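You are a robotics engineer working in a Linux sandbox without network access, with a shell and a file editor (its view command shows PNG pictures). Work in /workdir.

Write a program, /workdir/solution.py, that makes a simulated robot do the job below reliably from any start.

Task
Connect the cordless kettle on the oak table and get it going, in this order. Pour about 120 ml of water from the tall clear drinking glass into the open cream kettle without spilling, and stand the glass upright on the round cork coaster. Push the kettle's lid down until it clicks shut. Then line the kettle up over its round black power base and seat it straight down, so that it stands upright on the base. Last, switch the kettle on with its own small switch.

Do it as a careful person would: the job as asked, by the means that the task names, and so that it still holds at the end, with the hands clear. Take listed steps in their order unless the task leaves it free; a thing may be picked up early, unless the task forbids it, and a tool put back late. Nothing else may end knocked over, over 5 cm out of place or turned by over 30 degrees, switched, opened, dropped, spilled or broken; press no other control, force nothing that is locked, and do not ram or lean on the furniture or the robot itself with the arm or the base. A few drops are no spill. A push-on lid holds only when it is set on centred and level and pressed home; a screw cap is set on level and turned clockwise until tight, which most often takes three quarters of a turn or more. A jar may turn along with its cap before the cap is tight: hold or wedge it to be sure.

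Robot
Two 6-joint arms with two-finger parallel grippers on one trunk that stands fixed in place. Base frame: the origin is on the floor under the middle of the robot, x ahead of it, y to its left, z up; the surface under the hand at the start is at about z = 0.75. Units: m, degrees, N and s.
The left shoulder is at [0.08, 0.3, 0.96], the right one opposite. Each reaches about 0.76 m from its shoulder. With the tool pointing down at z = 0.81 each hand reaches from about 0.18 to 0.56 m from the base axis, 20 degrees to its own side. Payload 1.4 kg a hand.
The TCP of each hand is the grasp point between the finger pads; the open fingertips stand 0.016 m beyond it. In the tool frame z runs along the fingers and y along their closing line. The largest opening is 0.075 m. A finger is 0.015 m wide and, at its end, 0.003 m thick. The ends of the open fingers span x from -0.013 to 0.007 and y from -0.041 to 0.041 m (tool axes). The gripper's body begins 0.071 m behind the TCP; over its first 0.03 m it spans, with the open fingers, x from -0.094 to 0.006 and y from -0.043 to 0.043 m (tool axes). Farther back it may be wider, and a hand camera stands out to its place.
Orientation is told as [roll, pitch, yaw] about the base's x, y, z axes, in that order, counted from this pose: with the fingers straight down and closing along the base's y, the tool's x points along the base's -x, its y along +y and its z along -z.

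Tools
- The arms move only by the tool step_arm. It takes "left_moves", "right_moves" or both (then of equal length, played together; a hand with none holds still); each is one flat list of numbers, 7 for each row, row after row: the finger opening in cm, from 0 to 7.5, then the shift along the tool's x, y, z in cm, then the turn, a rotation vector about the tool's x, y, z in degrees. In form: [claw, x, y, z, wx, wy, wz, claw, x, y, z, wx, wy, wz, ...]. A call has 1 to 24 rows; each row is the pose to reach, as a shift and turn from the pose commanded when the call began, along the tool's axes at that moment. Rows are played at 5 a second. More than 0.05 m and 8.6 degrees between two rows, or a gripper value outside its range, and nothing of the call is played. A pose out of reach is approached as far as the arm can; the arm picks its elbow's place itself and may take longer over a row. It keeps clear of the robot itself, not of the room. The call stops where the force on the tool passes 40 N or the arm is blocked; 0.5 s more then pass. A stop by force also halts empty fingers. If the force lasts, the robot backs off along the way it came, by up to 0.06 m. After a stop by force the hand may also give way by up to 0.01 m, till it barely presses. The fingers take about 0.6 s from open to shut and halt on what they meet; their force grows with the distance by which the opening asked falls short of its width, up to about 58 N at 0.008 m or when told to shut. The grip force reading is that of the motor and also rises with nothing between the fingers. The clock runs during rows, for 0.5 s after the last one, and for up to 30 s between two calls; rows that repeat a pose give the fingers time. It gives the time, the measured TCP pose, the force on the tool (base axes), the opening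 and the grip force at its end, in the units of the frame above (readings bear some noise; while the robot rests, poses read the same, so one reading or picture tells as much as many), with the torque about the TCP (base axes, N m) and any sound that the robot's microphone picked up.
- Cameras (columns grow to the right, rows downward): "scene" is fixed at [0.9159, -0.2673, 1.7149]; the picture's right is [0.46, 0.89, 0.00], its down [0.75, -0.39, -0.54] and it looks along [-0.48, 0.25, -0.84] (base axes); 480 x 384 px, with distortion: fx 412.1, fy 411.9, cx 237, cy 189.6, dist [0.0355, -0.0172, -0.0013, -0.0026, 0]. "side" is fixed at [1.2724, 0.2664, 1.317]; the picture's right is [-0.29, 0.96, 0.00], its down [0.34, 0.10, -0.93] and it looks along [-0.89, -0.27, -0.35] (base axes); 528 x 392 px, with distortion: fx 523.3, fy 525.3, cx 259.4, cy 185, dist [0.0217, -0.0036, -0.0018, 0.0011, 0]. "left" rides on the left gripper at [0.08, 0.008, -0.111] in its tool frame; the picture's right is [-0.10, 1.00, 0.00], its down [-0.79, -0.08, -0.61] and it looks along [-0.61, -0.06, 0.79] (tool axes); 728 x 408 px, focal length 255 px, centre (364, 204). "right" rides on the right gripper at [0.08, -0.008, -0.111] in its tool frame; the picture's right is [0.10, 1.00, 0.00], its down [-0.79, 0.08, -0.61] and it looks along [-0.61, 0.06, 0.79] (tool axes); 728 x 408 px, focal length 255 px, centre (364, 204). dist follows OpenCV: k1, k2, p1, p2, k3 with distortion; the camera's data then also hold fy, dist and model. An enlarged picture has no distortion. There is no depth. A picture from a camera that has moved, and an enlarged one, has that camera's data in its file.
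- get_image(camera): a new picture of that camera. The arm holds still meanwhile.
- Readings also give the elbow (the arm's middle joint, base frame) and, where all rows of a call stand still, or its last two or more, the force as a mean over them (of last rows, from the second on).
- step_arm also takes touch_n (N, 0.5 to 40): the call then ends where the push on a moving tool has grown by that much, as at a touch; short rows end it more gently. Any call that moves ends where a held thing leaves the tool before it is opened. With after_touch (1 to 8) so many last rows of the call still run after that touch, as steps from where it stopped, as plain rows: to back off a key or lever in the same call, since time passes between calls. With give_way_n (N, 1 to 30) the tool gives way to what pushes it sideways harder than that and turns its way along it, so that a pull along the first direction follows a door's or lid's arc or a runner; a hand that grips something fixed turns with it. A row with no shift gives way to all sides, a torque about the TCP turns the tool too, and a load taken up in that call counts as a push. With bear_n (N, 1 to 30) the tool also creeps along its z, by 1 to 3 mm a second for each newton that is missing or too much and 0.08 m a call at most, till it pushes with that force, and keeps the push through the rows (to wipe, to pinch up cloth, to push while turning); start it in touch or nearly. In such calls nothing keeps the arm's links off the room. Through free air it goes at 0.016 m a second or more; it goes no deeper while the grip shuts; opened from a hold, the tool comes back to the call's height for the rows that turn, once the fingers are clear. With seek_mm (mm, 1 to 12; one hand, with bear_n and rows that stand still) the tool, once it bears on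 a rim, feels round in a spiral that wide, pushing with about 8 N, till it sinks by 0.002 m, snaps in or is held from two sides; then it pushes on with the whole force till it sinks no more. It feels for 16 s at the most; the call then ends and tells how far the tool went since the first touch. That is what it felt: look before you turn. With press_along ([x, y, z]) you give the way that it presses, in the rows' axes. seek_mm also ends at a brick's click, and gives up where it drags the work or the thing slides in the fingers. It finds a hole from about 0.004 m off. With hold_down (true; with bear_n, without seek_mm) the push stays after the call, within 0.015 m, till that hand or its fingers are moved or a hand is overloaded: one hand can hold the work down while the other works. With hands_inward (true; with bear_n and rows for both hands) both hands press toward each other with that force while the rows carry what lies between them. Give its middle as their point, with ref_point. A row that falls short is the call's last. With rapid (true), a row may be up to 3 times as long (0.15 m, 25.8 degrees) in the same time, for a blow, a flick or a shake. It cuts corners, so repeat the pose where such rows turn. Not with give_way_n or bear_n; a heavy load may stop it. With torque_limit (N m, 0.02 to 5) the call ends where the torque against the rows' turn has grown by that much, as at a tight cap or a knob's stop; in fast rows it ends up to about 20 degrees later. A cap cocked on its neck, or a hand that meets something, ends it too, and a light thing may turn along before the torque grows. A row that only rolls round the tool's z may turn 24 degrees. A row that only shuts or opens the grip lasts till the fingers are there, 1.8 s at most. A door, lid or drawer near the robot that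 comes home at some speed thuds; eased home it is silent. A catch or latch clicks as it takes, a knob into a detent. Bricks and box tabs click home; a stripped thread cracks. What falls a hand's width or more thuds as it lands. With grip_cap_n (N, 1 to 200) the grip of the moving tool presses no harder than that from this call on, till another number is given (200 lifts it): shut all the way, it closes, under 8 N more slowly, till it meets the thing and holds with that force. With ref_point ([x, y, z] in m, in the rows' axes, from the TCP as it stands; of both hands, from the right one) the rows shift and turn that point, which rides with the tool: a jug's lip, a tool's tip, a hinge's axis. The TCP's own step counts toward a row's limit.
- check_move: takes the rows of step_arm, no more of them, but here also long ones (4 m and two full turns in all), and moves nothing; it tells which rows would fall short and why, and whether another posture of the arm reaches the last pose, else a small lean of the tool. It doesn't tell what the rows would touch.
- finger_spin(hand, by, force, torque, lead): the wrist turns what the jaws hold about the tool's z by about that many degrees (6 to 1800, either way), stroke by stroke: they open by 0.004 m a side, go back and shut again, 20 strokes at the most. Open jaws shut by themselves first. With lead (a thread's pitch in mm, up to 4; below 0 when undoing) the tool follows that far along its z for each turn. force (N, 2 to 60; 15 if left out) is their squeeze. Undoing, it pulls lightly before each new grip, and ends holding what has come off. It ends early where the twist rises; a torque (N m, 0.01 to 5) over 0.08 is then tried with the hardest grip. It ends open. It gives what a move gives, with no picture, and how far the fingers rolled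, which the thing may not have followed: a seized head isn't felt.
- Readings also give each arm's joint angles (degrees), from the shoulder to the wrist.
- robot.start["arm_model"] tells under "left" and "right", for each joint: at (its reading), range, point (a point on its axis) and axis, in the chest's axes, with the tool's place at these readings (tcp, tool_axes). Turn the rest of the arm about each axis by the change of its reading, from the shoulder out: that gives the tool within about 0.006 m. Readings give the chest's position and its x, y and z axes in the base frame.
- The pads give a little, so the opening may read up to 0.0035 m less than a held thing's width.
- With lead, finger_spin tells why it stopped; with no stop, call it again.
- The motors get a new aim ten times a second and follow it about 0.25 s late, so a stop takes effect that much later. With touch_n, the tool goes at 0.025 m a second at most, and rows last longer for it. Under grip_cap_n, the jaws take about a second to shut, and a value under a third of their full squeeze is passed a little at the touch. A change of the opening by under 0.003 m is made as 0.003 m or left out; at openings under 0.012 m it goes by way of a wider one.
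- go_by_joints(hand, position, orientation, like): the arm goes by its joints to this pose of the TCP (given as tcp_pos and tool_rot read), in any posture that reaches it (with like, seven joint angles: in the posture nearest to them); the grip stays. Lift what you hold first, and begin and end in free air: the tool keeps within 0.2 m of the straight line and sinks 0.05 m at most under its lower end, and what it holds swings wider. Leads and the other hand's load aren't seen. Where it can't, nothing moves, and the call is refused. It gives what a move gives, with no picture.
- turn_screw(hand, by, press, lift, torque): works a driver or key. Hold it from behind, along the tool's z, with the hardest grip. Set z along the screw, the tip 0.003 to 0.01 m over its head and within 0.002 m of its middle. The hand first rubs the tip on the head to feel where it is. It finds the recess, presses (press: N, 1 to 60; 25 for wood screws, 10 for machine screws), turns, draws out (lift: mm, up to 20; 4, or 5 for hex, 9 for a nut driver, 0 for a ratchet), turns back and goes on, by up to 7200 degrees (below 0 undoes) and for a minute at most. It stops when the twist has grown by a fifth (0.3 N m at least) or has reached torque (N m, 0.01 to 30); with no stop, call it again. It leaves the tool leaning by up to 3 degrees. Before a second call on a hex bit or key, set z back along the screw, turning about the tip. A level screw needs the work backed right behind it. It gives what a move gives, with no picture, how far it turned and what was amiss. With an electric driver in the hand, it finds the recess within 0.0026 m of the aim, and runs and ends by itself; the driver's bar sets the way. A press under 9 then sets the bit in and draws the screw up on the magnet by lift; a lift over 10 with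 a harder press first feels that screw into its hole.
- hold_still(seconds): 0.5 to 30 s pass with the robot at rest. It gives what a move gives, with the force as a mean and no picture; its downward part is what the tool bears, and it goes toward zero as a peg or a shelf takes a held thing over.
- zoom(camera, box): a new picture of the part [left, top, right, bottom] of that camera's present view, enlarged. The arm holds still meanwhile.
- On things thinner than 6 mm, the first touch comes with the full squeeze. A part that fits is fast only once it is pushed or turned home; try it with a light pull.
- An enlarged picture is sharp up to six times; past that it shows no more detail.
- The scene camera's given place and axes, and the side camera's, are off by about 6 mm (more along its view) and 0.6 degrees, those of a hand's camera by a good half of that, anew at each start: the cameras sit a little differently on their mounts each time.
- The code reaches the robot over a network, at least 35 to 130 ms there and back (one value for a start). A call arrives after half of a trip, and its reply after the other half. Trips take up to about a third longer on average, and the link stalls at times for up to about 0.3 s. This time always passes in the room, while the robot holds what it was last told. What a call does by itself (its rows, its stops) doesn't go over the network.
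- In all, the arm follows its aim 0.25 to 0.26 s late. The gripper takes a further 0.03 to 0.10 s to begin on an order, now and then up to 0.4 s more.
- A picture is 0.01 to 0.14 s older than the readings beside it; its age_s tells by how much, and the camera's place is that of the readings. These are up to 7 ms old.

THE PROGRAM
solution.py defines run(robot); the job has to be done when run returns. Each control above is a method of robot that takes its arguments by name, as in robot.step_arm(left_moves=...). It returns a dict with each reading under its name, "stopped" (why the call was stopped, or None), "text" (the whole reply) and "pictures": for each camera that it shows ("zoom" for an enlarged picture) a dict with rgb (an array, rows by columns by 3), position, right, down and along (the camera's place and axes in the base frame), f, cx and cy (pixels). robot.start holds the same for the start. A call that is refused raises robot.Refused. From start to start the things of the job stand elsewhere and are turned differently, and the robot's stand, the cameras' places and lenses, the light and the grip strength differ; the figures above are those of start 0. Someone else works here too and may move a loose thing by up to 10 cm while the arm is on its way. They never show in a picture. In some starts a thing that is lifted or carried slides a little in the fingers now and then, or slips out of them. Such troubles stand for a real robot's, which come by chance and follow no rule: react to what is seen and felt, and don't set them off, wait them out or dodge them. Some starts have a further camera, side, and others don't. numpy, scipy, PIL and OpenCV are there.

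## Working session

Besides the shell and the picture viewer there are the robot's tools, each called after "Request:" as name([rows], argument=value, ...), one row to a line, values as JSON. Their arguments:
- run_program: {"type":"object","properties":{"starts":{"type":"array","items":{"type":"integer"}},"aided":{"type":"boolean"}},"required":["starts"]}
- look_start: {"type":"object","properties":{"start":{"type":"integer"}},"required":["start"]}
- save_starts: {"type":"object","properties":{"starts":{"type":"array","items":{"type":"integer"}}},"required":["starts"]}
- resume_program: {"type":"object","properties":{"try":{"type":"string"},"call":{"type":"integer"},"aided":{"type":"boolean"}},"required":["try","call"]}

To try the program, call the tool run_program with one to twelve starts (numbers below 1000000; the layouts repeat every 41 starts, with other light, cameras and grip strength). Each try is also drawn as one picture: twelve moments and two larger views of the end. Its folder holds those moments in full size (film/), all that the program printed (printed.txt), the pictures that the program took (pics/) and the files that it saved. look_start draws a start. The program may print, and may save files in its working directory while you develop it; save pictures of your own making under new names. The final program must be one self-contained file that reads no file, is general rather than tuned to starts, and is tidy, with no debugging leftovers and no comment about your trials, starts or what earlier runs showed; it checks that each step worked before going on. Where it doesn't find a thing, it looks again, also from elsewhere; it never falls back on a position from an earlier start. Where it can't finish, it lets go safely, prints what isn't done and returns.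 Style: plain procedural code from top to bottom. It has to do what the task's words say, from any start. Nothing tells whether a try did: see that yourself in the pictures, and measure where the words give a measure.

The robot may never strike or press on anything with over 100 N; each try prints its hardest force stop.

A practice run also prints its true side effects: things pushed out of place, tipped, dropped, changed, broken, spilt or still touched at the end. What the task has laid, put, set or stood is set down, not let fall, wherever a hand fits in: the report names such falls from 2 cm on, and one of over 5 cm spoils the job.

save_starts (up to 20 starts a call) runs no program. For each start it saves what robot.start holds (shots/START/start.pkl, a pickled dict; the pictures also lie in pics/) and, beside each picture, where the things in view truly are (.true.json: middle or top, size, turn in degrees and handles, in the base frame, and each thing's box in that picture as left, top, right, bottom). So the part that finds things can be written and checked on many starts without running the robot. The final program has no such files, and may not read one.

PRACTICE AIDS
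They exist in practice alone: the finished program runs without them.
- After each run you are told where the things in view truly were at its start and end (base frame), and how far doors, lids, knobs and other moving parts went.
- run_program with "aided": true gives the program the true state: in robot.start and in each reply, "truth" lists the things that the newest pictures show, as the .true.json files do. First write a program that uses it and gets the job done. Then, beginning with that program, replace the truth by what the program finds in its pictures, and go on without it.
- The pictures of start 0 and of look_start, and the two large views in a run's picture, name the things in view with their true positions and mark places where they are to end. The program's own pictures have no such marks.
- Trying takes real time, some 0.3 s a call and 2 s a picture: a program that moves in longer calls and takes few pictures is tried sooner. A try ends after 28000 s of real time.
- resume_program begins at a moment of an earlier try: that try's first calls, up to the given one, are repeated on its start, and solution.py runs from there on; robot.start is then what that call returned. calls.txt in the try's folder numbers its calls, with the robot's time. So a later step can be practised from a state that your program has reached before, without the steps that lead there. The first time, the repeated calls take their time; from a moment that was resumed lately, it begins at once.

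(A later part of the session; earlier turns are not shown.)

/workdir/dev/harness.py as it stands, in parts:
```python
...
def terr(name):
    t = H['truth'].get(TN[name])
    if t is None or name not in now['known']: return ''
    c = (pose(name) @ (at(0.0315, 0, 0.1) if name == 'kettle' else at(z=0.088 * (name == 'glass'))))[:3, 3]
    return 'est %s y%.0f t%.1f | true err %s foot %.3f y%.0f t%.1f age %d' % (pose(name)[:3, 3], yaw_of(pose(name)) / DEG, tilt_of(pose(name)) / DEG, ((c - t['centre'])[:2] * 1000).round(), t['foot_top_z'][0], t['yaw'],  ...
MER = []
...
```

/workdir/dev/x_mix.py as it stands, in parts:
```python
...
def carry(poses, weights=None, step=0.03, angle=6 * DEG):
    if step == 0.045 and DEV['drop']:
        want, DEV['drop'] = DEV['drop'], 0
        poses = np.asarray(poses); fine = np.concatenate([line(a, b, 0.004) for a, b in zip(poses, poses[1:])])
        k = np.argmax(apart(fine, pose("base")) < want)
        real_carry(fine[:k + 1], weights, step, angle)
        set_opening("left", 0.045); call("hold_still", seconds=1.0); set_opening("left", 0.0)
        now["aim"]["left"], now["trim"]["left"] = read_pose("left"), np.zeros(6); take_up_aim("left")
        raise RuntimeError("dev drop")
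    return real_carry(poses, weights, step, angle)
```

Request:
run_program(starts=[28,33,34,35,36,37,39,4,6,7,8,9], aided=true)

```text
start 28: the program ran to its end; ended at 268 s after 191 calls; force stops 0; side effects: none; picture: runs/029_start28/film.png
truly, at the start (base frame, m): tall glass middle [0.366, -0.236, 0.838], turned -99.0 degrees; kettle middle [0.493, -0.021, 0.848], turned 84.0 degrees; coaster middle [0.515, -0.25, 0.753], turned 179.0 degrees; kettle lid middle [0.495, 0.001, 1.006], turned to 81.8 degrees (shut 0.0, open 82.0); kettle base top [0.503, 0.34, 0.767], turned -170.0 degrees; kettle switch middle [0.592, -0.007, 0.772], turned to 0.0 degrees (shut 0.0, open 14.0); sugar bowl lid middle [0.38, -0.36, 0.826], turned 90.0 degrees; kettle base cord middle [0.381, 0.393, 0.782]; sugar bowl middle [0.38, -0.36, 0.782], turned 90.0 degrees; kettle base middle [0.503, 0.34, 0.761], turned -170.0 degrees; upholstery button middle [0.625, -0.39, 0.758], turned 90.0 degrees; kettle plug middle [0.37, 0.508, 0.89], turned 0.0 degrees; upholstery button middle [0.67, -0.45, 0.758], turned 90.0 degrees; upholstery button middle [0.62, -0.5, 0.758], turned 90.0 degrees; iron plug middle [0.62, 0.508, 0.89], turned 0.0 degrees; armrest cover middle [0.77, -0.166, 0.765], its own corners [[0.894, -0.323, 0.765], [0.893, -0.029, 0.765], [0.666, -0.019, 0.769], [0.666, -0.311, 0.766]], 100% lying open
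truly, at the end (base frame, m): tall glass middle [0.513, -0.249, 0.844], turned -64.0 degrees; kettle middle [0.485, 0.313, 0.864], turned -119.0 degrees; coaster middle [0.515, -0.25, 0.753], turned 179.0 degrees; kettle lid middle [0.499, 0.337, 0.965], turned to -0.0 degrees (shut 0.0, open 82.0); kettle base top [0.503, 0.34, 0.767], turned -170.0 degrees; kettle switch middle [0.39, 0.34, 0.779], turned to 14.0 degrees (shut 0.0, open 14.0); sugar bowl lid middle [0.38, -0.36, 0.826], turned 90.0 degrees; kettle plug middle [0.37, 0.508, 0.89], turned 0.0 degrees; sugar bowl middle [0.38, -0.36, 0.782], turned 90.0 degrees; kettle base cord middle [0.381, 0.393, 0.782]; kettle base middle [0.503, 0.34, 0.761], turned -170.0 degrees; water jug middle [0.4, -0.6, 0.855], turned 120.0 degrees
truly, parts that move: kettle lid turns from 0 (shut) to 82 (open) degrees: 81.8 at the start, -0 to 81.9 on the way, -0 at the end; kettle switch turns from 0 (shut) to 14 (open) degrees: 0 at the start, 0 to 14 on the way, 14 at the end; iron heat dial turns from 0 (shut) to 270 (open) degrees: 0 at the start, 0 to 0 on the way, 0 at the end
dev False take_glass 0.0
dev shift glass 61 mm 102 deg
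Trouble with pouring the water into the kettle: the glass has been moved.
Poured about 115 ml.
All steps are done.
calls 191 sim 268.4 real 928 cpu 54

start 33: the program ran to its end; ended at 348 s after 250 calls; force stops 0; side effects: none; picture: runs/029_start33/film.png
truly, at the start (base frame, m): tall glass middle [0.388, -0.167, 0.838], turned 58.0 degrees; kettle middle [0.485, 0.006, 0.848], turned -4.0 degrees; coaster middle [0.566, -0.181, 0.753], turned 174.0 degrees; kettle lid middle [0.507, 0.005, 1.006], turned to 81.8 degrees (shut 0.0, open 82.0); kettle base top [0.452, 0.348, 0.767], turned 3.0 degrees; kettle switch middle [0.502, -0.092, 0.772], turned to 0.0 degrees (shut 0.0, open 14.0); sugar bowl lid middle [0.38, -0.36, 0.826], turned 90.0 degrees; sugar bowl middle [0.38, -0.36, 0.782], turned 90.0 degrees; kettle base middle [0.452, 0.348, 0.761], turned 3.0 degrees; kettle plug middle [0.37, 0.508, 0.89], turned 0.0 degrees; kettle base cord middle [0.458, 0.467, 0.779]; upholstery button middle [0.625, -0.39, 0.758], turned 90.0 degrees; iron plug middle [0.62, 0.508, 0.89], turned 0.0 degrees; water jug middle [0.4, -0.6, 0.855], turned 120.0 degrees; upholstery button middle [0.62, -0.5, 0.758], turned 90.0 degrees; upholstery button middle [0.67, -0.45, 0.758], turned 90.0 degrees
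truly, at the end (base frame, m): tall glass middle [0.567, -0.183, 0.844], turned 17.0 degrees; kettle middle [0.435, 0.322, 0.864], turned -119.0 degrees; coaster middle [0.566, -0.181, 0.753], turned 174.0 degrees; kettle lid middle [0.449, 0.346, 0.965], turned to -0.0 degrees (shut 0.0, open 82.0); kettle base top [0.452, 0.348, 0.767], turned 3.0 degrees; kettle switch middle [0.34, 0.348, 0.779], turned to 14.0 degrees (shut 0.0, open 14.0); sugar bowl lid middle [0.38, -0.36, 0.826], turned 90.0 degrees; kettle plug middle [0.37, 0.508, 0.89], turned 0.0 degrees; sugar bowl middle [0.38, -0.36, 0.782], turned 90.0 degrees; kettle base middle [0.452, 0.348, 0.761], turned 3.0 degrees; kettle base cord middle [0.458, 0.467, 0.779]; water jug middle [0.4, -0.6, 0.855], turned 120.0 degrees
truly, parts that move: kettle lid turns from 0 (shut) to 82 (open) degrees: 81.8 at the start, -0 to 81.9 on the way, -0 at the end; kettle switch turns from 0 (shut) to 14 (open) degrees: 0 at the start, 0 to 14 on the way, 14 at the end; iron heat dial turns from 0 (shut) to 270 (open) degrees: 0 at the start, 0 to 0 on the way, 0 at the end
dev False take_glass 0.15
dev shift glass 47 mm 28 deg
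Trouble with pouring the water into the kettle: the glass has been moved.
Poured about 133 ml.
Trouble with seating the kettle on its base: dev drop.
Trouble with seating the kettle on its base: the base is not where it was.
All steps are done.
calls 250 sim 347.7 real 1099 cpu 77

start 34: the program ran to its end; ended at 250 s after 181 calls; force stops 0; side effects: none; picture: runs/029_start34/film.png
truly, at the start (base frame, m): tall glass middle [0.34, -0.193, 0.838], turned 179.0 degrees; kettle middle [0.458, -0.007, 0.848], turned 15.0 degrees; coaster middle [0.527, -0.176, 0.753], turned 89.0 degrees; kettle lid middle [0.479, -0.001, 1.006], turned to 81.8 degrees (shut 0.0, open 82.0); kettle base top [0.398, 0.276, 0.767], turned 114.0 degrees; kettle switch middle [0.507, -0.094, 0.772], turned to 0.0 degrees (shut 0.0, open 14.0); sugar bowl lid middle [0.38, -0.36, 0.826], turned 90.0 degrees; sugar bowl middle [0.38, -0.36, 0.782], turned 90.0 degrees; kettle base middle [0.398, 0.276, 0.761], turned 114.0 degrees; kettle base cord middle [0.333, 0.444, 0.773]; kettle plug middle [0.37, 0.508, 0.89], turned 0.0 degrees; upholstery button middle [0.625, -0.39, 0.758], turned 90.0 degrees; iron plug middle [0.62, 0.508, 0.89], turned 0.0 degrees; water jug middle [0.4, -0.6, 0.855], turned 120.0 degrees; lid middle [0.66, -0.6, 0.839], turned 90.0 degrees; iron heat dial middle [0.78, 0.185, 0.835], turned to 0.0 degrees (shut 0.0, open 270.0)
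truly, at the end (base frame, m): tall glass middle [0.526, -0.175, 0.844], turned 143.0 degrees; kettle middle [0.376, 0.25, 0.864], turned -130.0 degrees; coaster middle [0.527, -0.176, 0.753], turned 89.0 degrees; kettle lid middle [0.395, 0.272, 0.965], turned to -0.0 degrees (shut 0.0, open 82.0); kettle base top [0.398, 0.276, 0.767], turned 114.0 degrees; kettle switch middle [0.288, 0.293, 0.779], turned to 14.0 degrees (shut 0.0, open 14.0); sugar bowl lid middle [0.38, -0.36, 0.826], turned 90.0 degrees; kettle plug middle [0.37, 0.508, 0.89], turned 0.0 degrees; sugar bowl middle [0.38, -0.36, 0.782], turned 90.0 degrees; kettle base cord middle [0.333, 0.444, 0.773]; kettle base middle [0.398, 0.276, 0.761], turned 114.0 degrees; water jug middle [0.4, -0.6, 0.855], turned 120.0 degrees
truly, parts that move: kettle lid turns from 0 (shut) to 82 (open) degrees: 81.8 at the start, -0 to 82 on the way, -0 at the end; kettle switch turns from 0 (shut) to 14 (open) degrees: 0 at the start, 0 to 14 on the way, 14 at the end; iron heat dial turns from 0 (shut) to 270 (open) degrees: 0 at the start, 0 to 0 on the way, 0 at the end
dev False seat_kettle2 0.0
Poured about 120 ml.
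dev shift kettle 73 mm 130 deg
Trouble with seating the kettle on its base: the kettle has been moved.
All steps are done.
calls 181 sim 249.8 real 832 cpu 52

start 35: the program ran to its end; ended at 519 s after 360 calls; force stops 0; side effects: none; picture: runs/029_start35/film.png
truly, at the start (base frame, m): tall glass middle [0.406, -0.14, 0.838], turned -165.0 degrees; kettle middle [0.527, 0.016, 0.848], turned -171.0 degrees; coaster middle [0.585, -0.234, 0.753], turned 73.0 degrees; kettle lid middle [0.506, 0.013, 1.006], turned to 81.8 degrees (shut 0.0, open 82.0); kettle base top [0.44, 0.246, 0.767], turned 99.0 degrees; kettle switch middle [0.489, 0.108, 0.772], turned to 0.0 degrees (shut 0.0, open 14.0); sugar bowl lid middle [0.43, -0.31, 0.826], turned 90.0 degrees; sugar bowl middle [0.43, -0.31, 0.782], turned 90.0 degrees; kettle base middle [0.44, 0.246, 0.761], turned 99.0 degrees; kettle base cord middle [0.395, 0.45, 0.779]; kettle plug middle [0.42, 0.558, 0.89], turned 0.0 degrees; water jug middle [0.45, -0.55, 0.855], turned 120.0 degrees; upholstery button middle [0.675, -0.34, 0.758], turned 90.0 degrees; upholstery button middle [0.67, -0.45, 0.758], turned 90.0 degrees; upholstery button middle [0.72, -0.4, 0.758], turned 90.0 degrees; iron plug middle [0.67, 0.558, 0.89], turned 0.0 degrees
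truly, at the end (base frame, m): tall glass middle [0.58, -0.236, 0.844], turned 119.0 degrees; kettle middle [0.417, 0.224, 0.864], turned -134.0 degrees; coaster middle [0.585, -0.234, 0.753], turned 73.0 degrees; kettle lid middle [0.437, 0.243, 0.965], turned to -0.0 degrees (shut 0.0, open 82.0); kettle base top [0.44, 0.247, 0.767], turned 100.0 degrees; kettle switch middle [0.332, 0.274, 0.779], turned to 14.0 degrees (shut 0.0, open 14.0); sugar bowl lid middle [0.43, -0.31, 0.826], turned 90.0 degrees; sugar bowl middle [0.43, -0.31, 0.782], turned 90.0 degrees; kettle plug middle [0.42, 0.558, 0.89], turned 0.0 degrees; kettle base cord middle [0.394, 0.45, 0.779]; kettle base middle [0.44, 0.247, 0.761], turned 100.0 degrees; water jug middle [0.45, -0.55, 0.855], turned 120.0 degrees
truly, parts that move: kettle lid turns from 0 (shut) to 82 (open) degrees: 81.8 at the start, -0 to 81.9 on the way, -0 at the end; kettle switch turns from 0 (shut) to 14 (open) degrees: 0 at the start, 0 to 14 on the way, 14 at the end; dial turns from 0 (shut) to 355 (open) degrees: 0 at the start, 0 to 0 on the way, 0 at the end; iron heat dial turns from 0 (shut) to 270 (open) degrees: 0 at the start, 0 to 0 on the way, 0 at the end
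dev False stand_glass 0.1
Poured about 123 ml.
dev shift coaster 89 mm 330 deg
Trouble with seating the kettle on its base: dev drop.
Trouble with seating the kettle on its base: the kettle has slid down in the fingers.
All steps are done.
calls 360 sim 519.4 real 1253 cpu 120

start 36: the program ran to its end; ended at 315 s after 223 calls; force stops 0; side effects: none; picture: runs/029_start36/film.png
truly, at the start (base frame, m): tall glass middle [0.409, -0.183, 0.838], turned 108.0 degrees; kettle middle [0.523, 0.02, 0.848], turned -8.0 degrees; coaster middle [0.617, -0.213, 0.753], turned 144.0 degrees; kettle lid middle [0.545, 0.017, 1.006], turned to 81.8 degrees (shut 0.0, open 82.0); kettle base top [0.519, 0.401, 0.767], turned -174.0 degrees; kettle switch middle [0.533, -0.079, 0.772], turned to 0.0 degrees (shut 0.0, open 14.0); sugar bowl lid middle [0.43, -0.31, 0.826], turned 90.0 degrees; sugar bowl middle [0.43, -0.31, 0.782], turned 90.0 degrees; kettle base cord middle [0.408, 0.453, 0.78]; kettle base middle [0.519, 0.401, 0.761], turned -174.0 degrees; kettle plug middle [0.42, 0.558, 0.89], turned 0.0 degrees; water jug middle [0.45, -0.55, 0.855], turned 120.0 degrees; upholstery button middle [0.675, -0.34, 0.758], turned 90.0 degrees; upholstery button middle [0.67, -0.45, 0.758], turned 90.0 degrees; upholstery button middle [0.72, -0.4, 0.758], turned 90.0 degrees; iron plug middle [0.67, 0.558, 0.89], turned 0.0 degrees
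truly, at the end (base frame, m): tall glass middle [0.617, -0.216, 0.844], turned -148.0 degrees; kettle middle [0.508, 0.373, 0.864], turned -110.0 degrees; coaster middle [0.617, -0.213, 0.753], turned 144.0 degrees; kettle lid middle [0.518, 0.399, 0.965], turned to -0.0 degrees (shut 0.0, open 82.0); kettle base top [0.519, 0.401, 0.767], turned -174.0 degrees; kettle switch middle [0.41, 0.383, 0.779], turned to 14.0 degrees (shut 0.0, open 14.0); sugar bowl lid middle [0.43, -0.31, 0.826], turned 90.0 degrees; sugar bowl middle [0.43, -0.31, 0.782], turned 90.0 degrees; kettle plug middle [0.42, 0.558, 0.89], turned 0.0 degrees; kettle base cord middle [0.408, 0.453, 0.78]; water jug middle [0.45, -0.55, 0.855], turned 120.0 degrees; kettle base middle [0.519, 0.401, 0.761], turned -174.0 degrees
truly, parts that move: kettle lid turns from 0 (shut) to 82 (open) degrees: 81.8 at the start, -0 to 81.9 on the way, -0 at the end; kettle switch turns from 0 (shut) to 14 (open) degrees: 0 at the start, 0 to 14 on the way, 14 at the end; dial turns from 0 (shut) to 355 (open) degrees: 0 at the start, 0 to 0 on the way, 0 at the end; iron heat dial turns from 0 (shut) to 270 (open) degrees: 0 at the start, 0 to 0 on the way, 0 at the end
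dev False seat_kettle 0.125
Poured about 124 ml.
dev shift base 61 mm 173 deg
Trouble with seating the kettle on its base: dev drop.
All steps are done.
calls 223 sim 314.9 real 914 cpu 54

start 37: the program ran to its end; ended at 319 s after 219 calls; force stops 0; side effects: none; picture: runs/029_start37/film.png
truly, at the start (base frame, m): tall glass middle [0.483, -0.263, 0.838], turned 168.0 degrees; kettle middle [0.532, 0.006, 0.848], turned -18.0 degrees; coaster middle [0.644, -0.334, 0.753], turned -90.0 degrees; kettle lid middle [0.553, 0.0, 1.006], turned to 81.8 degrees (shut 0.0, open 82.0); kettle base top [0.524, 0.286, 0.767], turned 28.0 degrees; kettle switch middle [0.525, -0.093, 0.772], turned to 0.0 degrees (shut 0.0, open 14.0); kettle base middle [0.524, 0.286, 0.761], turned 28.0 degrees; sugar bowl lid middle [0.48, -0.36, 0.826], turned 90.0 degrees; kettle plug middle [0.47, 0.508, 0.89], turned 0.0 degrees; sugar bowl middle [0.48, -0.36, 0.782], turned 90.0 degrees; kettle base cord middle [0.52, 0.455, 0.774]; water jug middle [0.5, -0.6, 0.855], turned 120.0 degrees; iron plug middle [0.72, 0.508, 0.89], turned 0.0 degrees; upholstery button middle [0.725, -0.39, 0.758], turned 90.0 degrees
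truly, at the end (base frame, m): tall glass middle [0.64, -0.334, 0.844], turned 168.0 degrees; kettle middle [0.504, 0.261, 0.864], turned -123.0 degrees; coaster middle [0.644, -0.334, 0.753], turned -90.0 degrees; kettle lid middle [0.52, 0.285, 0.965], turned to -0.0 degrees (shut 0.0, open 82.0); kettle base top [0.524, 0.286, 0.767], turned 28.0 degrees; kettle switch middle [0.411, 0.293, 0.779], turned to 14.0 degrees (shut 0.0, open 14.0); sugar bowl lid middle [0.48, -0.36, 0.826], turned 90.0 degrees; kettle plug middle [0.47, 0.508, 0.89], turned 0.0 degrees; sugar bowl middle [0.48, -0.36, 0.782], turned 90.0 degrees; kettle base middle [0.524, 0.286, 0.761], turned 28.0 degrees; kettle base cord middle [0.52, 0.455, 0.774]
truly, parts that move: kettle lid turns from 0 (shut) to 82 (open) degrees: 81.8 at the start, -0 to 81.9 on the way, -0 at the end; kettle switch turns from 0 (shut) to 14 (open) degrees: 0 at the start, 0 to 14 on the way, 14 at the end; iron heat dial turns from 0 (shut) to 270 (open) degrees: 0 at the start, 0 to 0 on the way, 0 at the end
dev False take_glass 0.0
dev shift glass 44 mm 111 deg
Trouble with pouring the water into the kettle: the glass has been moved.
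Poured about 121 ml.
All steps are done.
calls 219 sim 319.3 real 1058 cpu 60

start 39: the program ran to its end; ended at 224 s after 171 calls; force stops 0; side effects: none; picture: runs/029_start39/film.png
truly, at the start (base frame, m): tall glass middle [0.333, -0.079, 0.838], turned 31.0 degrees; kettle middle [0.492, 0.101, 0.848], turned 103.0 degrees; coaster middle [0.529, -0.172, 0.753], turned 171.0 degrees; kettle lid middle [0.487, 0.122, 1.006], turned to 81.8 degrees (shut 0.0, open 82.0); kettle base top [0.409, 0.366, 0.767], turned -4.0 degrees; kettle switch middle [0.581, 0.146, 0.772], turned to 0.0 degrees (shut 0.0, open 14.0); sugar bowl lid middle [0.38, -0.31, 0.826], turned 90.0 degrees; sugar bowl middle [0.38, -0.31, 0.782], turned 90.0 degrees; kettle base middle [0.409, 0.366, 0.761], turned -4.0 degrees; kettle base cord middle [0.441, 0.495, 0.777]; kettle plug middle [0.37, 0.558, 0.89], turned 0.0 degrees; upholstery button middle [0.625, -0.34, 0.758], turned 90.0 degrees; water jug middle [0.4, -0.55, 0.855], turned 120.0 degrees; upholstery button middle [0.62, -0.45, 0.758], turned 90.0 degrees; upholstery button middle [0.67, -0.4, 0.758], turned 90.0 degrees; iron plug middle [0.62, 0.558, 0.89], turned 0.0 degrees
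truly, at the end (base frame, m): tall glass middle [0.526, -0.174, 0.844], turned -46.0 degrees; kettle middle [0.396, 0.338, 0.864], turned -114.0 degrees; coaster middle [0.529, -0.172, 0.753], turned 171.0 degrees; kettle lid middle [0.408, 0.363, 0.965], turned to -0.0 degrees (shut 0.0, open 82.0); kettle base top [0.409, 0.366, 0.767], turned -4.0 degrees; kettle switch middle [0.299, 0.356, 0.779], turned to 14.0 degrees (shut 0.0, open 14.0); sugar bowl lid middle [0.38, -0.31, 0.826], turned 90.0 degrees; sugar bowl middle [0.38, -0.31, 0.782], turned 90.0 degrees; kettle plug middle [0.37, 0.558, 0.89], turned 0.0 degrees; kettle base middle [0.409, 0.366, 0.761], turned -4.0 degrees; water jug middle [0.4, -0.55, 0.855], turned 120.0 degrees; kettle base cord middle [0.441, 0.495, 0.777]
truly, parts that move: kettle lid turns from 0 (shut) to 82 (open) degrees: 81.8 at the start, -0 to 81.8 on the way, -0 at the end; kettle switch turns from 0 (shut) to 14 (open) degrees: 0 at the start, 0 to 14 on the way, 14 at the end; dial turns from 0 (shut) to 355 (open) degrees: 0 at the start, 0 to 0 on the way, 0 at the end; iron heat dial turns from 0 (shut) to 270 (open) degrees: 0 at the start, 0 to 0 on the way, 0 at the end
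dev True seat_kettle2 0.0
Poured about 128 ml.
dev shift kettle 58 mm 290 deg
Trouble with seating the kettle on its base: the kettle has been moved.
All steps are done.
calls 171 sim 224.2 real 843 cpu 48

start 4: the program ran to its end; ended at 494 s after 313 calls; force stops 0; side effects: none; picture: runs/029_start4/film.png
truly, at the start (base frame, m): tall glass middle [0.568, -0.156, 0.838], turned 10.0 degrees; kettle middle [0.526, -0.002, 0.848], turned 10.0 degrees; coaster middle [0.668, -0.271, 0.753], turned 95.0 degrees; kettle lid middle [0.547, 0.003, 1.006], turned to 81.8 degrees (shut 0.0, open 82.0); kettle base top [0.491, 0.348, 0.767], turned 58.0 degrees; kettle switch middle [0.566, -0.093, 0.772], turned to 0.0 degrees (shut 0.0, open 14.0); sugar bowl lid middle [0.48, -0.36, 0.826], turned 90.0 degrees; sugar bowl middle [0.48, -0.36, 0.782], turned 90.0 degrees; kettle base middle [0.491, 0.348, 0.761], turned 58.0 degrees; kettle plug middle [0.47, 0.508, 0.89], turned 0.0 degrees; kettle base cord middle [0.448, 0.48, 0.776]; water jug middle [0.5, -0.6, 0.855], turned 120.0 degrees; upholstery button middle [0.725, -0.39, 0.758], turned 90.0 degrees; iron plug middle [0.72, 0.508, 0.89], turned 0.0 degrees; upholstery button middle [0.72, -0.5, 0.758], turned 90.0 degrees; upholstery button middle [0.77, -0.45, 0.758], turned 90.0 degrees
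truly, at the end (base frame, m): tall glass middle [0.667, -0.272, 0.844], turned -39.0 degrees; kettle middle [0.436, 0.213, 0.856], turned -99.0 degrees; coaster middle [0.668, -0.271, 0.753], turned 95.0 degrees; kettle lid middle [0.428, 0.206, 0.96], turned to -0.0 degrees (shut 0.0, open 82.0); kettle base top [0.491, 0.349, 0.767], turned 58.0 degrees; kettle switch middle [0.347, 0.233, 0.77], turned to -0.0 degrees (shut 0.0, open 14.0); sugar bowl lid middle [0.48, -0.36, 0.826], turned 90.0 degrees; kettle plug middle [0.47, 0.508, 0.89], turned 0.0 degrees; sugar bowl middle [0.48, -0.36, 0.782], turned 90.0 degrees; kettle base middle [0.491, 0.349, 0.761], turned 58.0 degrees; kettle base cord middle [0.449, 0.48, 0.776]
truly, parts that move: kettle lid turns from 0 (shut) to 82 (open) degrees: 81.8 at the start, -0 to 81.9 on the way, -0 at the end; kettle switch turns from 0 (shut) to 14 (open) degrees: 0 at the start, 0 to 0 on the way, -0 at the end; iron heat dial turns from 0 (shut) to 270 (open) degrees: 0 at the start, 0 to 0 on the way, 0 at the end
dev True stand_glass 0.08
Poured about 117 ml.
dev shift coaster 65 mm 226 deg
Trouble with seating the kettle on its base: dev drop.
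Trouble with seating the kettle on its base: the kettle has been moved.
Trouble with seating the kettle on its base: the fingers have missed the kettle.
Trouble with seating the kettle on its base: the fingers have missed the kettle.
Trouble with seating the kettle on its base: the fingers have missed the kettle.
Not done: seating the kettle on its base; switching the kettle on.
calls 313 sim 494.5 real 1248 cpu 153

start 6: the program ran to its end; ended at 384 s after 269 calls; force stops 0; side effects: none; picture: runs/029_start6/film.png
truly, at the start (base frame, m): tall glass middle [0.493, -0.153, 0.838], turned -103.0 degrees; kettle middle [0.532, 0.011, 0.848], turned 174.0 degrees; coaster middle [0.656, -0.29, 0.753], turned -175.0 degrees; kettle lid middle [0.51, 0.013, 1.006], turned to 81.8 degrees (shut 0.0, open 82.0); kettle base top [0.473, 0.271, 0.767], turned 95.0 degrees; kettle switch middle [0.517, 0.11, 0.772], turned to 0.0 degrees (shut 0.0, open 14.0); sugar bowl lid middle [0.48, -0.36, 0.826], turned 90.0 degrees; sugar bowl middle [0.48, -0.36, 0.782], turned 90.0 degrees; kettle base middle [0.473, 0.271, 0.761], turned 95.0 degrees; kettle base cord middle [0.441, 0.457, 0.773]; kettle plug middle [0.47, 0.508, 0.89], turned 0.0 degrees; water jug middle [0.5, -0.6, 0.855], turned 120.0 degrees; upholstery button middle [0.725, -0.39, 0.758], turned 90.0 degrees; iron plug middle [0.72, 0.508, 0.89], turned 0.0 degrees; upholstery button middle [0.72, -0.5, 0.758], turned 90.0 degrees; upholstery button middle [0.77, -0.45, 0.758], turned 90.0 degrees
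truly, at the end (base frame, m): tall glass middle [0.656, -0.292, 0.844], turned -178.0 degrees; kettle middle [0.456, 0.249, 0.864], turned -129.0 degrees; coaster middle [0.656, -0.29, 0.753], turned -175.0 degrees; kettle lid middle [0.474, 0.27, 0.965], turned to -0.0 degrees (shut 0.0, open 82.0); kettle base top [0.473, 0.271, 0.767], turned 95.0 degrees; kettle switch middle [0.367, 0.291, 0.779], turned to 14.0 degrees (shut 0.0, open 14.0); kettle plug middle [0.47, 0.508, 0.89], turned 0.0 degrees; sugar bowl lid middle [0.48, -0.36, 0.826], turned 90.0 degrees; sugar bowl middle [0.48, -0.36, 0.782], turned 90.0 degrees; kettle base middle [0.473, 0.271, 0.761], turned 95.0 degrees; kettle base cord middle [0.441, 0.457, 0.773]
truly, parts that move: kettle lid turns from 0 (shut) to 82 (open) degrees: 81.8 at the start, -0 to 81.8 on the way, -0 at the end; kettle switch turns from 0 (shut) to 14 (open) degrees: 0 at the start, 0 to 14 on the way, 14 at the end; iron heat dial turns from 0 (shut) to 270 (open) degrees: 0 at the start, 0 to 0 on the way, 0 at the end
dev False seat_kettle 0.0
Poured about 120 ml.
dev shift base 72 mm 46 deg
Trouble with seating the kettle on its base: the left arm stopped: stopped in row 7 (left hand): the held thing left the tool; the commanded pose is now the measured one.
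Trouble with seating the kettle on its base: the kettle has slid down in the fingers.
While clearing the hands: the left arm stopped: stopped in row 1 (left hand): the held thing left the tool; the commanded pose is now the measured one.
All steps are done.
calls 269 sim 384.4 real 1074 cpu 71

start 7: the program ran to its end; ended at 304 s after 231 calls; force stops 0; side effects: none; picture: runs/029_start7/film.png
truly, at the start (base frame, m): tall glass middle [0.354, -0.251, 0.838], turned 39.0 degrees; kettle middle [0.466, 0.012, 0.848], turned -5.0 degrees; coaster middle [0.491, -0.145, 0.753], turned -87.0 degrees; kettle lid middle [0.488, 0.011, 1.006], turned to 81.8 degrees (shut 0.0, open 82.0); kettle base top [0.434, 0.288, 0.767], turned 50.0 degrees; kettle switch middle [0.481, -0.086, 0.772], turned to 0.0 degrees (shut 0.0, open 14.0); sugar bowl lid middle [0.33, -0.36, 0.826], turned 90.0 degrees; kettle base middle [0.434, 0.288, 0.761], turned 50.0 degrees; sugar bowl middle [0.33, -0.36, 0.782], turned 90.0 degrees; kettle base cord middle [0.376, 0.46, 0.773]; kettle plug middle [0.32, 0.508, 0.89], turned 0.0 degrees; upholstery button middle [0.575, -0.39, 0.758], turned 90.0 degrees; iron plug middle [0.57, 0.508, 0.89], turned 0.0 degrees; upholstery button middle [0.57, -0.5, 0.758], turned 90.0 degrees; water jug middle [0.35, -0.6, 0.855], turned 120.0 degrees; iron heat dial middle [0.73, 0.185, 0.835], turned to 0.0 degrees (shut 0.0, open 270.0)
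truly, at the end (base frame, m): tall glass middle [0.491, -0.146, 0.844], turned 121.0 degrees; kettle middle [0.412, 0.263, 0.864], turned -129.0 degrees; coaster middle [0.491, -0.145, 0.753], turned -88.0 degrees; kettle lid middle [0.43, 0.285, 0.965], turned to -0.0 degrees (shut 0.0, open 82.0); kettle base top [0.434, 0.288, 0.767], turned 50.0 degrees; kettle switch middle [0.323, 0.306, 0.779], turned to 14.0 degrees (shut 0.0, open 14.0); sugar bowl lid middle [0.33, -0.36, 0.826], turned 90.0 degrees; kettle plug middle [0.32, 0.508, 0.89], turned 0.0 degrees; sugar bowl middle [0.33, -0.36, 0.782], turned 90.0 degrees; kettle base middle [0.434, 0.288, 0.761], turned 50.0 degrees; kettle base cord middle [0.376, 0.46, 0.773]; water jug middle [0.35, -0.6, 0.855], turned 120.0 degrees; iron plug middle [0.57, 0.508, 0.89], turned 0.0 degrees
truly, parts that move: kettle lid turns from 0 (shut) to 82 (open) degrees: 81.8 at the start, -0 to 81.9 on the way, -0 at the end; kettle switch turns from 0 (shut) to 14 (open) degrees: 0 at the start, 0 to 14 on the way, 14 at the end; iron heat dial turns from 0 (shut) to 270 (open) degrees: 0 at the start, 0 to 0 on the way, 0 at the end
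dev True seat_kettle2 0.0
Poured about 123 ml.
dev shift kettle 48 mm 92 deg
Trouble with seating the kettle on its base: the kettle has been moved.
All steps are done.
calls 231 sim 304.2 real 1067 cpu 57

start 8: the program ran to its end; ended at 351 s after 237 calls; force stops 0; side effects: none; picture: runs/029_start8/film.png
truly, at the start (base frame, m): tall glass middle [0.486, -0.117, 0.838], turned -151.0 degrees; kettle middle [0.523, 0.041, 0.848], turned 172.0 degrees; coaster middle [0.581, -0.295, 0.753], turned -94.0 degrees; kettle lid middle [0.501, 0.043, 1.006], turned to 81.8 degrees (shut 0.0, open 82.0); kettle base top [0.545, 0.313, 0.767], turned 65.0 degrees; kettle switch middle [0.512, 0.14, 0.772], turned to 0.0 degrees (shut 0.0, open 14.0); sugar bowl lid middle [0.43, -0.31, 0.826], turned 90.0 degrees; sugar bowl middle [0.43, -0.31, 0.782], turned 90.0 degrees; kettle base middle [0.545, 0.313, 0.761], turned 65.0 degrees; kettle base cord middle [0.468, 0.498, 0.773]; kettle plug middle [0.42, 0.558, 0.89], turned 0.0 degrees; water jug middle [0.45, -0.55, 0.855], turned 120.0 degrees; upholstery button middle [0.675, -0.34, 0.758], turned 90.0 degrees; upholstery button middle [0.67, -0.45, 0.758], turned 90.0 degrees; upholstery button middle [0.72, -0.4, 0.758], turned 90.0 degrees; iron plug middle [0.67, 0.558, 0.89], turned 0.0 degrees
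truly, at the end (base frame, m): tall glass middle [0.577, -0.296, 0.844], turned 125.0 degrees; kettle middle [0.527, 0.289, 0.864], turned -124.0 degrees; coaster middle [0.581, -0.295, 0.753], turned -94.0 degrees; kettle lid middle [0.543, 0.312, 0.965], turned to -0.0 degrees (shut 0.0, open 82.0); kettle base top [0.546, 0.313, 0.767], turned 64.0 degrees; kettle switch middle [0.434, 0.323, 0.779], turned to 14.0 degrees (shut 0.0, open 14.0); sugar bowl lid middle [0.43, -0.31, 0.826], turned 90.0 degrees; sugar bowl middle [0.43, -0.31, 0.782], turned 90.0 degrees; kettle plug middle [0.42, 0.558, 0.89], turned 0.0 degrees; water jug middle [0.45, -0.55, 0.855], turned 120.0 degrees; kettle base cord middle [0.469, 0.498, 0.773]; kettle base middle [0.546, 0.313, 0.761], turned 64.0 degrees
truly, parts that move: kettle lid turns from 0 (shut) to 82 (open) degrees: 81.8 at the start, -0 to 82 on the way, -0 at the end; kettle switch turns from 0 (shut) to 14 (open) degrees: 0 at the start, 0 to 14 on the way, 14 at the end; dial turns from 0 (shut) to 355 (open) degrees: 0 at the start, 0 to 0 on the way, 0 at the end; iron heat dial turns from 0 (shut) to 270 (open) degrees: 0 at the start, 0 to 0 on the way, 0 at the end
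dev False shut_lid 0.1
Poured about 123 ml.
dev shift kettle 77 mm 101 deg
Trouble with seating the kettle on its base: the kettle is not where it was.
Trouble with seating the kettle on its base: dev drop.
All steps are done.
calls 237 sim 351.0 real 1154 cpu 73

start 9: the program ran to its end; ended at 315 s after 224 calls; force stops 0; side effects: none; picture: runs/029_start9/film.png
truly, at the start (base frame, m): tall glass middle [0.392, -0.2, 0.838], turned -8.0 degrees; kettle middle [0.515, -0.046, 0.848], turned -3.0 degrees; coaster middle [0.59, -0.291, 0.753], turned -134.0 degrees; kettle lid middle [0.537, -0.047, 1.006], turned to 81.8 degrees (shut 0.0, open 82.0); kettle base top [0.512, 0.257, 0.767], turned 33.0 degrees; kettle switch middle [0.535, -0.144, 0.772], turned to 0.0 degrees (shut 0.0, open 14.0); sugar bowl lid middle [0.43, -0.41, 0.826], turned 90.0 degrees; kettle plug middle [0.42, 0.458, 0.89], turned 0.0 degrees; sugar bowl middle [0.43, -0.41, 0.782], turned 90.0 degrees; kettle base middle [0.512, 0.257, 0.761], turned 33.0 degrees; kettle base cord middle [0.486, 0.418, 0.774]; iron plug middle [0.67, 0.458, 0.89], turned 0.0 degrees; upholstery button middle [0.675, -0.44, 0.758], turned 90.0 degrees; water jug middle [0.45, -0.65, 0.855], turned 120.0 degrees; upholstery button middle [0.67, -0.55, 0.758], turned 90.0 degrees; upholstery button middle [0.72, -0.5, 0.758], turned 90.0 degrees
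truly, at the end (base frame, m): tall glass middle [0.586, -0.288, 0.844], turned -70.0 degrees; kettle middle [0.479, 0.246, 0.864], turned -159.0 degrees; coaster middle [0.59, -0.291, 0.753], turned -134.0 degrees; kettle lid middle [0.505, 0.255, 0.965], turned to -0.0 degrees (shut 0.0, open 82.0); kettle base top [0.512, 0.257, 0.767], turned 33.0 degrees; kettle switch middle [0.422, 0.326, 0.779], turned to 14.0 degrees (shut 0.0, open 14.0); kettle plug middle [0.42, 0.458, 0.89], turned 0.0 degrees; sugar bowl lid middle [0.43, -0.41, 0.826], turned 90.0 degrees; sugar bowl middle [0.43, -0.41, 0.782], turned 90.0 degrees; kettle base cord middle [0.486, 0.418, 0.774]; kettle base middle [0.512, 0.257, 0.761], turned 33.0 degrees
truly, parts that move: kettle lid turns from 0 (shut) to 82 (open) degrees: 81.8 at the start, -0 to 82 on the way, -0 at the end; kettle switch turns from 0 (shut) to 14 (open) degrees: 0 at the start, 0 to 14 on the way, 14 at the end; iron heat dial turns from 0 (shut) to 270 (open) degrees: 0 at the start, 0 to 0 on the way, 0 at the end
dev False seat_kettle 0.0
Poured about 117 ml.
dev shift base 77 mm 46 deg
All steps are done.
calls 224 sim 314.7 real 915 cpu 58
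```

```bash
cd /workdir/runs; f() { sed 's/| true err//; s/ age 0//; s/RuntimeError//; s/  */ /g' | grep -v 'learn_trim\|find coaster\|find glass' | cut -c1-175; }; echo == 4; grep -A32 'dev drop' 029_start4/trace.txt | f | head -26; echo == 35; grep -A45 'dev drop' 029_start35/trace.txt | f | head -32
```

```text
== 4
#172 232s carry RAISED ('dev drop') 
#175 237s let_go 
#186 244s find kettle True si:0.34 le:0.25 ri:0.21 ri:0.15 sc:-0.03 sc:0.03 si:0.36 si:0.35 est [0.474 0.275 0.781] y-124 t25.5 [ 1. -3.] foot 0.715 y-123 t25.0
#186 244s find base True le:0.15 ri:0.00 ri:0.00 sc:0.00 sc:0.26 si:0.39 si:0.42 est [0.493 0.345 0.75 ] y-0 t0.0 [ 2. -3.] foot 0.750 y58 t0.0
#189 277s observe base 0mm ri:0.00 le:0.13 est [0.494 0.344 0.75 ] y-0 t0.0 [ 3. -4.] foot 0.750 y58 t0.0
#191 280s !! ['left hand out of reach, approached as far as the arm can: row 6 (row 6: joint 4 at its end (1 is at the shoulder); short by 0.015 m and 6.0 degrees)']
#192 281s observe kettle 3mm le:0.24 est [0.474 0.274 0.781] y-123 t25.5 [ 1. -4.] foot 0.715 y-123 t25.0
#195 284s !! ['left hand out of reach, approached as far as the arm can: row 2 (row 2: joint 4 at its end (1 is at the shoulder); short by 0.013 m and 4.0 degrees)']
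#196 285s observe kettle 2mm le:0.26 est [0.474 0.276 0.781] y-123 t25.5 [ 1. -3.] foot 0.715 y-123 t25.0
#198 288s observe kettle 1mm le:0.22 est [0.473 0.276 0.781] y-123 t25.5 [ 1. -3.] foot 0.715 y-123 t25.0
#203 291s find kettle True ri:0.00 le:0.00 sc:-0.44 si:-0.41 le:0.24 ri:0.17 sc:-0.15 si:0.30 est [0.461 0.274 0.78 ] y-110 t24.7 [ 2. -4.] foot 0.716 y-110 t25.0
#203 291s observe kettle 36mm le:-0.29 ri:-0.19 sc:-0.36 si:-0.11 sc:-0.19 est [0.461 0.274 0.78 ] y-110 t24.7 [ 2. -4.] foot 0.716 y-110 t25.0
#205 310s !! ['left hand out of reach, approached as far as the arm can: row 11 (row 11: joint 4 at its end (1 is at the shoulder); short by 0.016 m and 8.0 degrees)']
#217 321s find kettle True si:-0.24 sc:0.10 sc:0.11 le:0.23 ri:0.23 ri:0.21 si:0.32 si:0.32 est [0.459 0.273 0.778] y-107 t22.1 [ 3. -5.] foot 0.719 y-107 t22.0
#217 321s find base True le:0.13 ri:0.00 ri:0.00 sc:0.00 sc:0.46 si:0.40 si:0.43 est [0.494 0.343 0.75 ] y-0 t0.0 [ 3. -5.] foot 0.750 y58 t0.0
#220 334s observe base 0mm ri:0.00 le:0.14 est [0.493 0.344 0.75 ] y-0 t0.0 [ 2. -4.] foot 0.750 y58 t0.0
#222 336s !! ['left hand out of reach, approached as far as the arm can: row 6 (row 6: joint 4 at its end (1 is at the shoulder); short by 0.016 m and 8.0 degrees)']
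#223 338s observe kettle 2mm le:0.30 est [0.458 0.273 0.778] y-107 t22.2 [ 2. -5.] foot 0.719 y-107 t22.0
#226 341s !! ['left hand out of reach, approached as far as the arm can: row 2 (row 2: joint 4 at its end (1 is at the shoulder); short by 0.013 m and 5.0 degrees)']
#227 342s observe kettle 2mm le:0.30 est [0.458 0.275 0.778] y-107 t22.2 [ 2. -3.] foot 0.719 y-107 t22.0
#229 346s observe kettle 1mm le:0.25 est [0.458 0.275 0.778] y-107 t22.2 [ 2. -3.] foot 0.719 y-107 t22.0
#234 349s find kettle True ri:0.01 le:-0.47 sc:-0.62 si:-0.53 le:0.27 ri:0.28 sc:-0.05 si:0.30 est [0.457 0.275 0.778] y-107 t22.7 [ 1. -3.] foot 0.722 y-106 t23.0
#234 349s observe kettle 2mm le:-0.07 ri:-0.06 sc:-0.15 si:-0.12 sc:-0.07 est [0.457 0.275 0.778] y-107 t22.7 [ 1. -3.] foot 0.722 y-106 t23.0
#238 375s grasp RAISED ('the fingers have missed the kettle') 
== 35
#266 366s carry RAISED ('dev drop') 
#269 371s let_go 
#278 378s find kettle True le:-0.26 ri:-0.07 ri:-0.17 le:0.25 ri:0.36 ri:0.35 sc:0.02 sc:0.04 est [0.478 0.159 0.768] y-167 t15.7 [-20. -2.] foot 0.745 y-166 t16.0
#278 378s find base True le:0.32 ri:0.34 ri:0.00 sc:0.00 sc:0.26 est [0.42 0.244 0.75 ] y0 t0.0 [-20. -2.] foot 0.750 y100 t0.0
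#280 402s observe base 1mm ri:0.32 est [0.42 0.244 0.75 ] y0 t0.0 [-20. -2.] foot 0.750 y100 t0.0
#282 405s observe kettle 1mm le:0.29 est [0.478 0.159 0.768] y-167 t15.8 [-20. -3.] foot 0.745 y-166 t16.0
#284 407s observe kettle 1mm le:0.29 est [0.479 0.159 0.768] y-166 t15.8 [-19. -3.] foot 0.745 y-166 t16.0
#286 409s observe kettle 2mm le:0.28 est [0.479 0.161 0.768] y-166 t15.8 [-19. -1.] foot 0.745 y-166 t16.0
#288 411s observe kettle 1mm le:0.36 est [0.479 0.161 0.768] y-166 t15.8 [-19. -1.] foot 0.745 y-166 t16.0
#292 416s grasp left kettle grip [ 75. -4. 135.] down 51.6 roll 1.3 w 0.0202
#293 420s carry W 11.3 lag 56mm est [0.51 0.157 0.827] y-165 t4.6 [-5. -5.] foot 0.760 y-169 t11.0
#295 420s observe_held le:-0.21 ri:-0.44 le:0.39 ri:0.34 grip [ 78. 1. 169.] down 37.7 roll -3.6 w 0.0234 est [0.471 0.163 0.776] y-169 t10.2 [-19. -0.] foot 0.760 y-169 t11.0
#296 420s !! stopped in row 7 (left hand): the held thing left the tool; the commanded pose is now the measured one ['heard: click']
#297 425s carry RAISED ('the left arm stopped: stopped in row 7 (left hand): the held thing left the tool; the commanded pose is now the measured one') 
#300 429s let_go 
#309 437s find kettle True le:0.26 sc:-0.06 sc:0.06 le:0.27 ri:0.34 ri:0.33 sc:-0.05 sc:0.06 est [0.467 0.155 0.769] y-164 t17.0 [-21. -3.] foot 0.743 y-163 t17.0
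#309 437s find base True le:0.27 ri:0.35 ri:0.00 sc:0.00 sc:0.24 est [0.42 0.243 0.75 ] y0 t0.0 [-20. -3.] foot 0.750 y100 t0.0
#311 464s observe base 1mm ri:0.32 est [0.419 0.244 0.75 ] y0 t0.0 [-21. -2.] foot 0.750 y100 t0.0
#313 466s observe kettle 0mm le:0.31 est [0.467 0.156 0.77 ] y-164 t17.1 [-21. -3.] foot 0.743 y-163 t17.0
#315 468s observe kettle 0mm le:0.26 est [0.467 0.156 0.77 ] y-163 t17.1 [-21. -3.] foot 0.743 y-163 t17.0
#317 471s observe kettle 2mm le:0.27 est [0.467 0.157 0.77 ] y-163 t17.1 [-20. -2.] foot 0.743 y-163 t17.0
#319 473s observe kettle 1mm le:0.34 est [0.467 0.158 0.77 ] y-164 t17.1 [-20. -1.] foot 0.743 y-163 t17.0
#323 478s grasp left kettle grip [ 69. -3. 138.] down 50.6 roll 0.9 w 0.0202
#324 481s carry W 11.3 lag 77mm est [0.466 0.159 0.804] y-163 t1.3 [-26. -6.] foot 0.792 y-163 t6.0
#326 481s observe_held le:0.39 ri:0.34 grip [ 78. -2. 136.] down 47.3 roll 0.8 w 0.0202 est [0.465 0.163 0.8 ] y-163 t4.7 [-20. -1.] foot 0.792 y-163 t6.0
#327 484s carry W 11.3 lag 58mm est [0.417 0.241 0.803] y-136 t0.6 [-20. 0.] foot 0.799 y-136 t3.0
#330 484s observe_held le:0.34 ri:0.26 sc:0.28 grip [ 79. -2. 134.] down 45.8 roll 1.2 w 0.0202 est [0.415 0.235 0.803] y-136 t2.4 [-20. -3.] foot 0.800 y-136 t3.0
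#330 484s observe base 1mm le:0.00 ri:0.39 sc:0.26 est [0.42 0.243 0.75 ] y0 t0.0 [-20. -3.] foot 0.750 y100 t0.0
#331 487s carry W 11.3 lag 60mm est [0.417 0.246 0.802] y-135 t0.2 [-21. -4.] foot 0.802 y-134 t0.0
#334 487s observe_held le:0.34 ri:0.38 sc:0.29 grip [ 81. -1. 134.] down 45.5 roll 1.3 w 0.0202 est [0.417 0.247 0.801] y-134 t0.5 [-20. -3.] foot 0.802 y-134 t0.0
#334 487s observe base 0mm le:0.00 ri:0.39 sc:0.28 est [0.42 0.243 0.75 ] y0 t0.0 [-20. -3.] foot 0.750 y100 t0.0
#335 491s carry W 0.0 lag 12mm est [0.413 0.24 0.761] y-135 t1.7 [-23. -5.] foot 0.766 y-134 t0.0
```

```bash
cd /workdir/runs; f() { sed 's/| true err//; s/ age 0//; s/RuntimeError//; s/  */ /g' | grep -v 'learn_trim\|find coaster\|find glass' | cut -c1-165; }; echo == 8; grep -B16 'not where' 029_start8/trace.txt | f | tail -13; echo == 33; grep -B5 'not where' 029_start33/trace.txt | f; echo == 6;  grep -A22 'left the tool' 029_start6/trace.txt | f | grep 'grasp\|held\|carry' | head -8
```

```text
== 8
#112 188s let_go 
#114 188s observe coaster 1mm ri:0.24 le:0.20 est [ 0.581 -0.298 0.75 ] y0 t0.0 [ 0. -3.] foot 0.750 y-94 t0.0
#114 188s observe glass 8mm ri:0.37 le:0.00 est [ 0.58 -0.304 0.756] y-59 t0.0 [ 3. -8.] foot 0.756 y125 t0.0
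#118 192s find kettle True le:0.00 ri:0.33 sc:0.21 est [0.46 0.053 0.75 ] y91 t0.0 [3. 5.] foot 0.750 y91 t0.0
#118 192s observe kettle 73mm le:0.00 ri:0.33 sc:0.21 est [0.46 0.053 0.75 ] y91 t0.0 [3. 5.] foot 0.750 y91 t0.0
#118 192s see_lid 0
#121 196s observe kettle 0mm le:-0.02 ri:0.31 est [0.46 0.053 0.75 ] y91 t0.0 [3. 5.] foot 0.750 y91 t0.0
#124 198s observe kettle 0mm le:0.00 ri:0.31 est [0.46 0.053 0.75 ] y91 t0.0 [3. 5.] foot 0.750 y91 t0.0
#127 200s observe kettle 0mm le:0.00 ri:0.30 est [0.46 0.053 0.75 ] y91 t0.0 [4. 5.] foot 0.750 y91 t0.0
#134 212s press_until_click False
#137 218s observe base 1mm ri:0.17 est [0.548 0.318 0.75 ] y-0 t0.0 [3. 5.] foot 0.750 y65 t0.0
#141 219s find kettle False ri:-0.51 sc:-0.44 ri:-0.02 le:-0.05 sc:0.19 le:-0.05 ri:-0.02 sc:0.19 est [0.458 0.056 0.75 ] y89 t0.0 [1. 3.] foot 0.746 y90 t3.0
#141 219s observe RAISED ('the kettle is not where it was') le:-0.06 ri:-0.03 sc:0.19 sc:0.19 le:-0.29 ri:-0.01 le:0.00 ri:-0.51 sc:-0.44 ri:-0.02 le:-0.05 sc:0.19 l
== 33
#186 263s find kettle True ri:0.14 sc:0.03 sc:-0.12 sc:0.37 sc:0.34 le:0.21 ri:0.34 ri:0.42 est [0.467 0.209 0.764] y167 t11.3 [1. 2.] foot 0.749 y167 t11.0
#186 263s find base True le:0.08 sc:-0.14 sc:-0.12 le:0.08 ri:0.26 ri:0.00 sc:-0.15 sc:-0.12 est [0.448 0.339 0.75 ] y0 t0.0 [-4. -9.] foot 0.750 y3 t0.0
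#190 275s find base False ri:-0.19 sc:-0.03 ri:-0.24 le:0.11 sc:-0.03 ri:-0.33 le:0.00 sc:-0.15 est [0.449 0.34 0.75 ] y0 t0.0 [-3. -8.] foot 0.750 y3 t0.0
#190 275s observe RAISED ('the base is not where it was') ri:-0.03 le:-0.00 sc:-0.02 sc:-0.02 ri:-0.03 le:-0.01 le:0.11 ri:-0.19 sc:-0.03 ri:-0.24 le:0.11 sc:-0.03 r
== 6
#154 232s !! stopped in row 7 (left hand): the held thing left the tool; the commanded pose is now the measured one []
#155 236s carry RAISED ('the left arm stopped: stopped in row 7 (left hand): the held thing left the tool; the commanded pose is now the measured one') 
#177 268s grasp left kettle grip [121. 1. 108.] down 30.0 roll -0.3 w 0.0224
#178 270s carry W 0.0 lag 17mm est [0.488 0.04 0.746] y98 t2.3 [5. 0.] foot 0.750 y99 t0.0
#204 301s !! stopped in row 1 (left hand): the held thing left the tool; the commanded pose is now the measured one []
#205 303s carry RAISED ('the left arm stopped: stopped in row 1 (left hand): the held thing left the tool; the commanded pose is now the measured one') 
#233 340s grasp left kettle grip [ 78. 2. 135.] down 51.8 roll -1.1 w 0.0201
#234 343s carry W 11.3 lag 74mm est [0.474 0.057 0.776] y99 t2.2 [7. 2.] foot 0.767 y100 t3.0
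```

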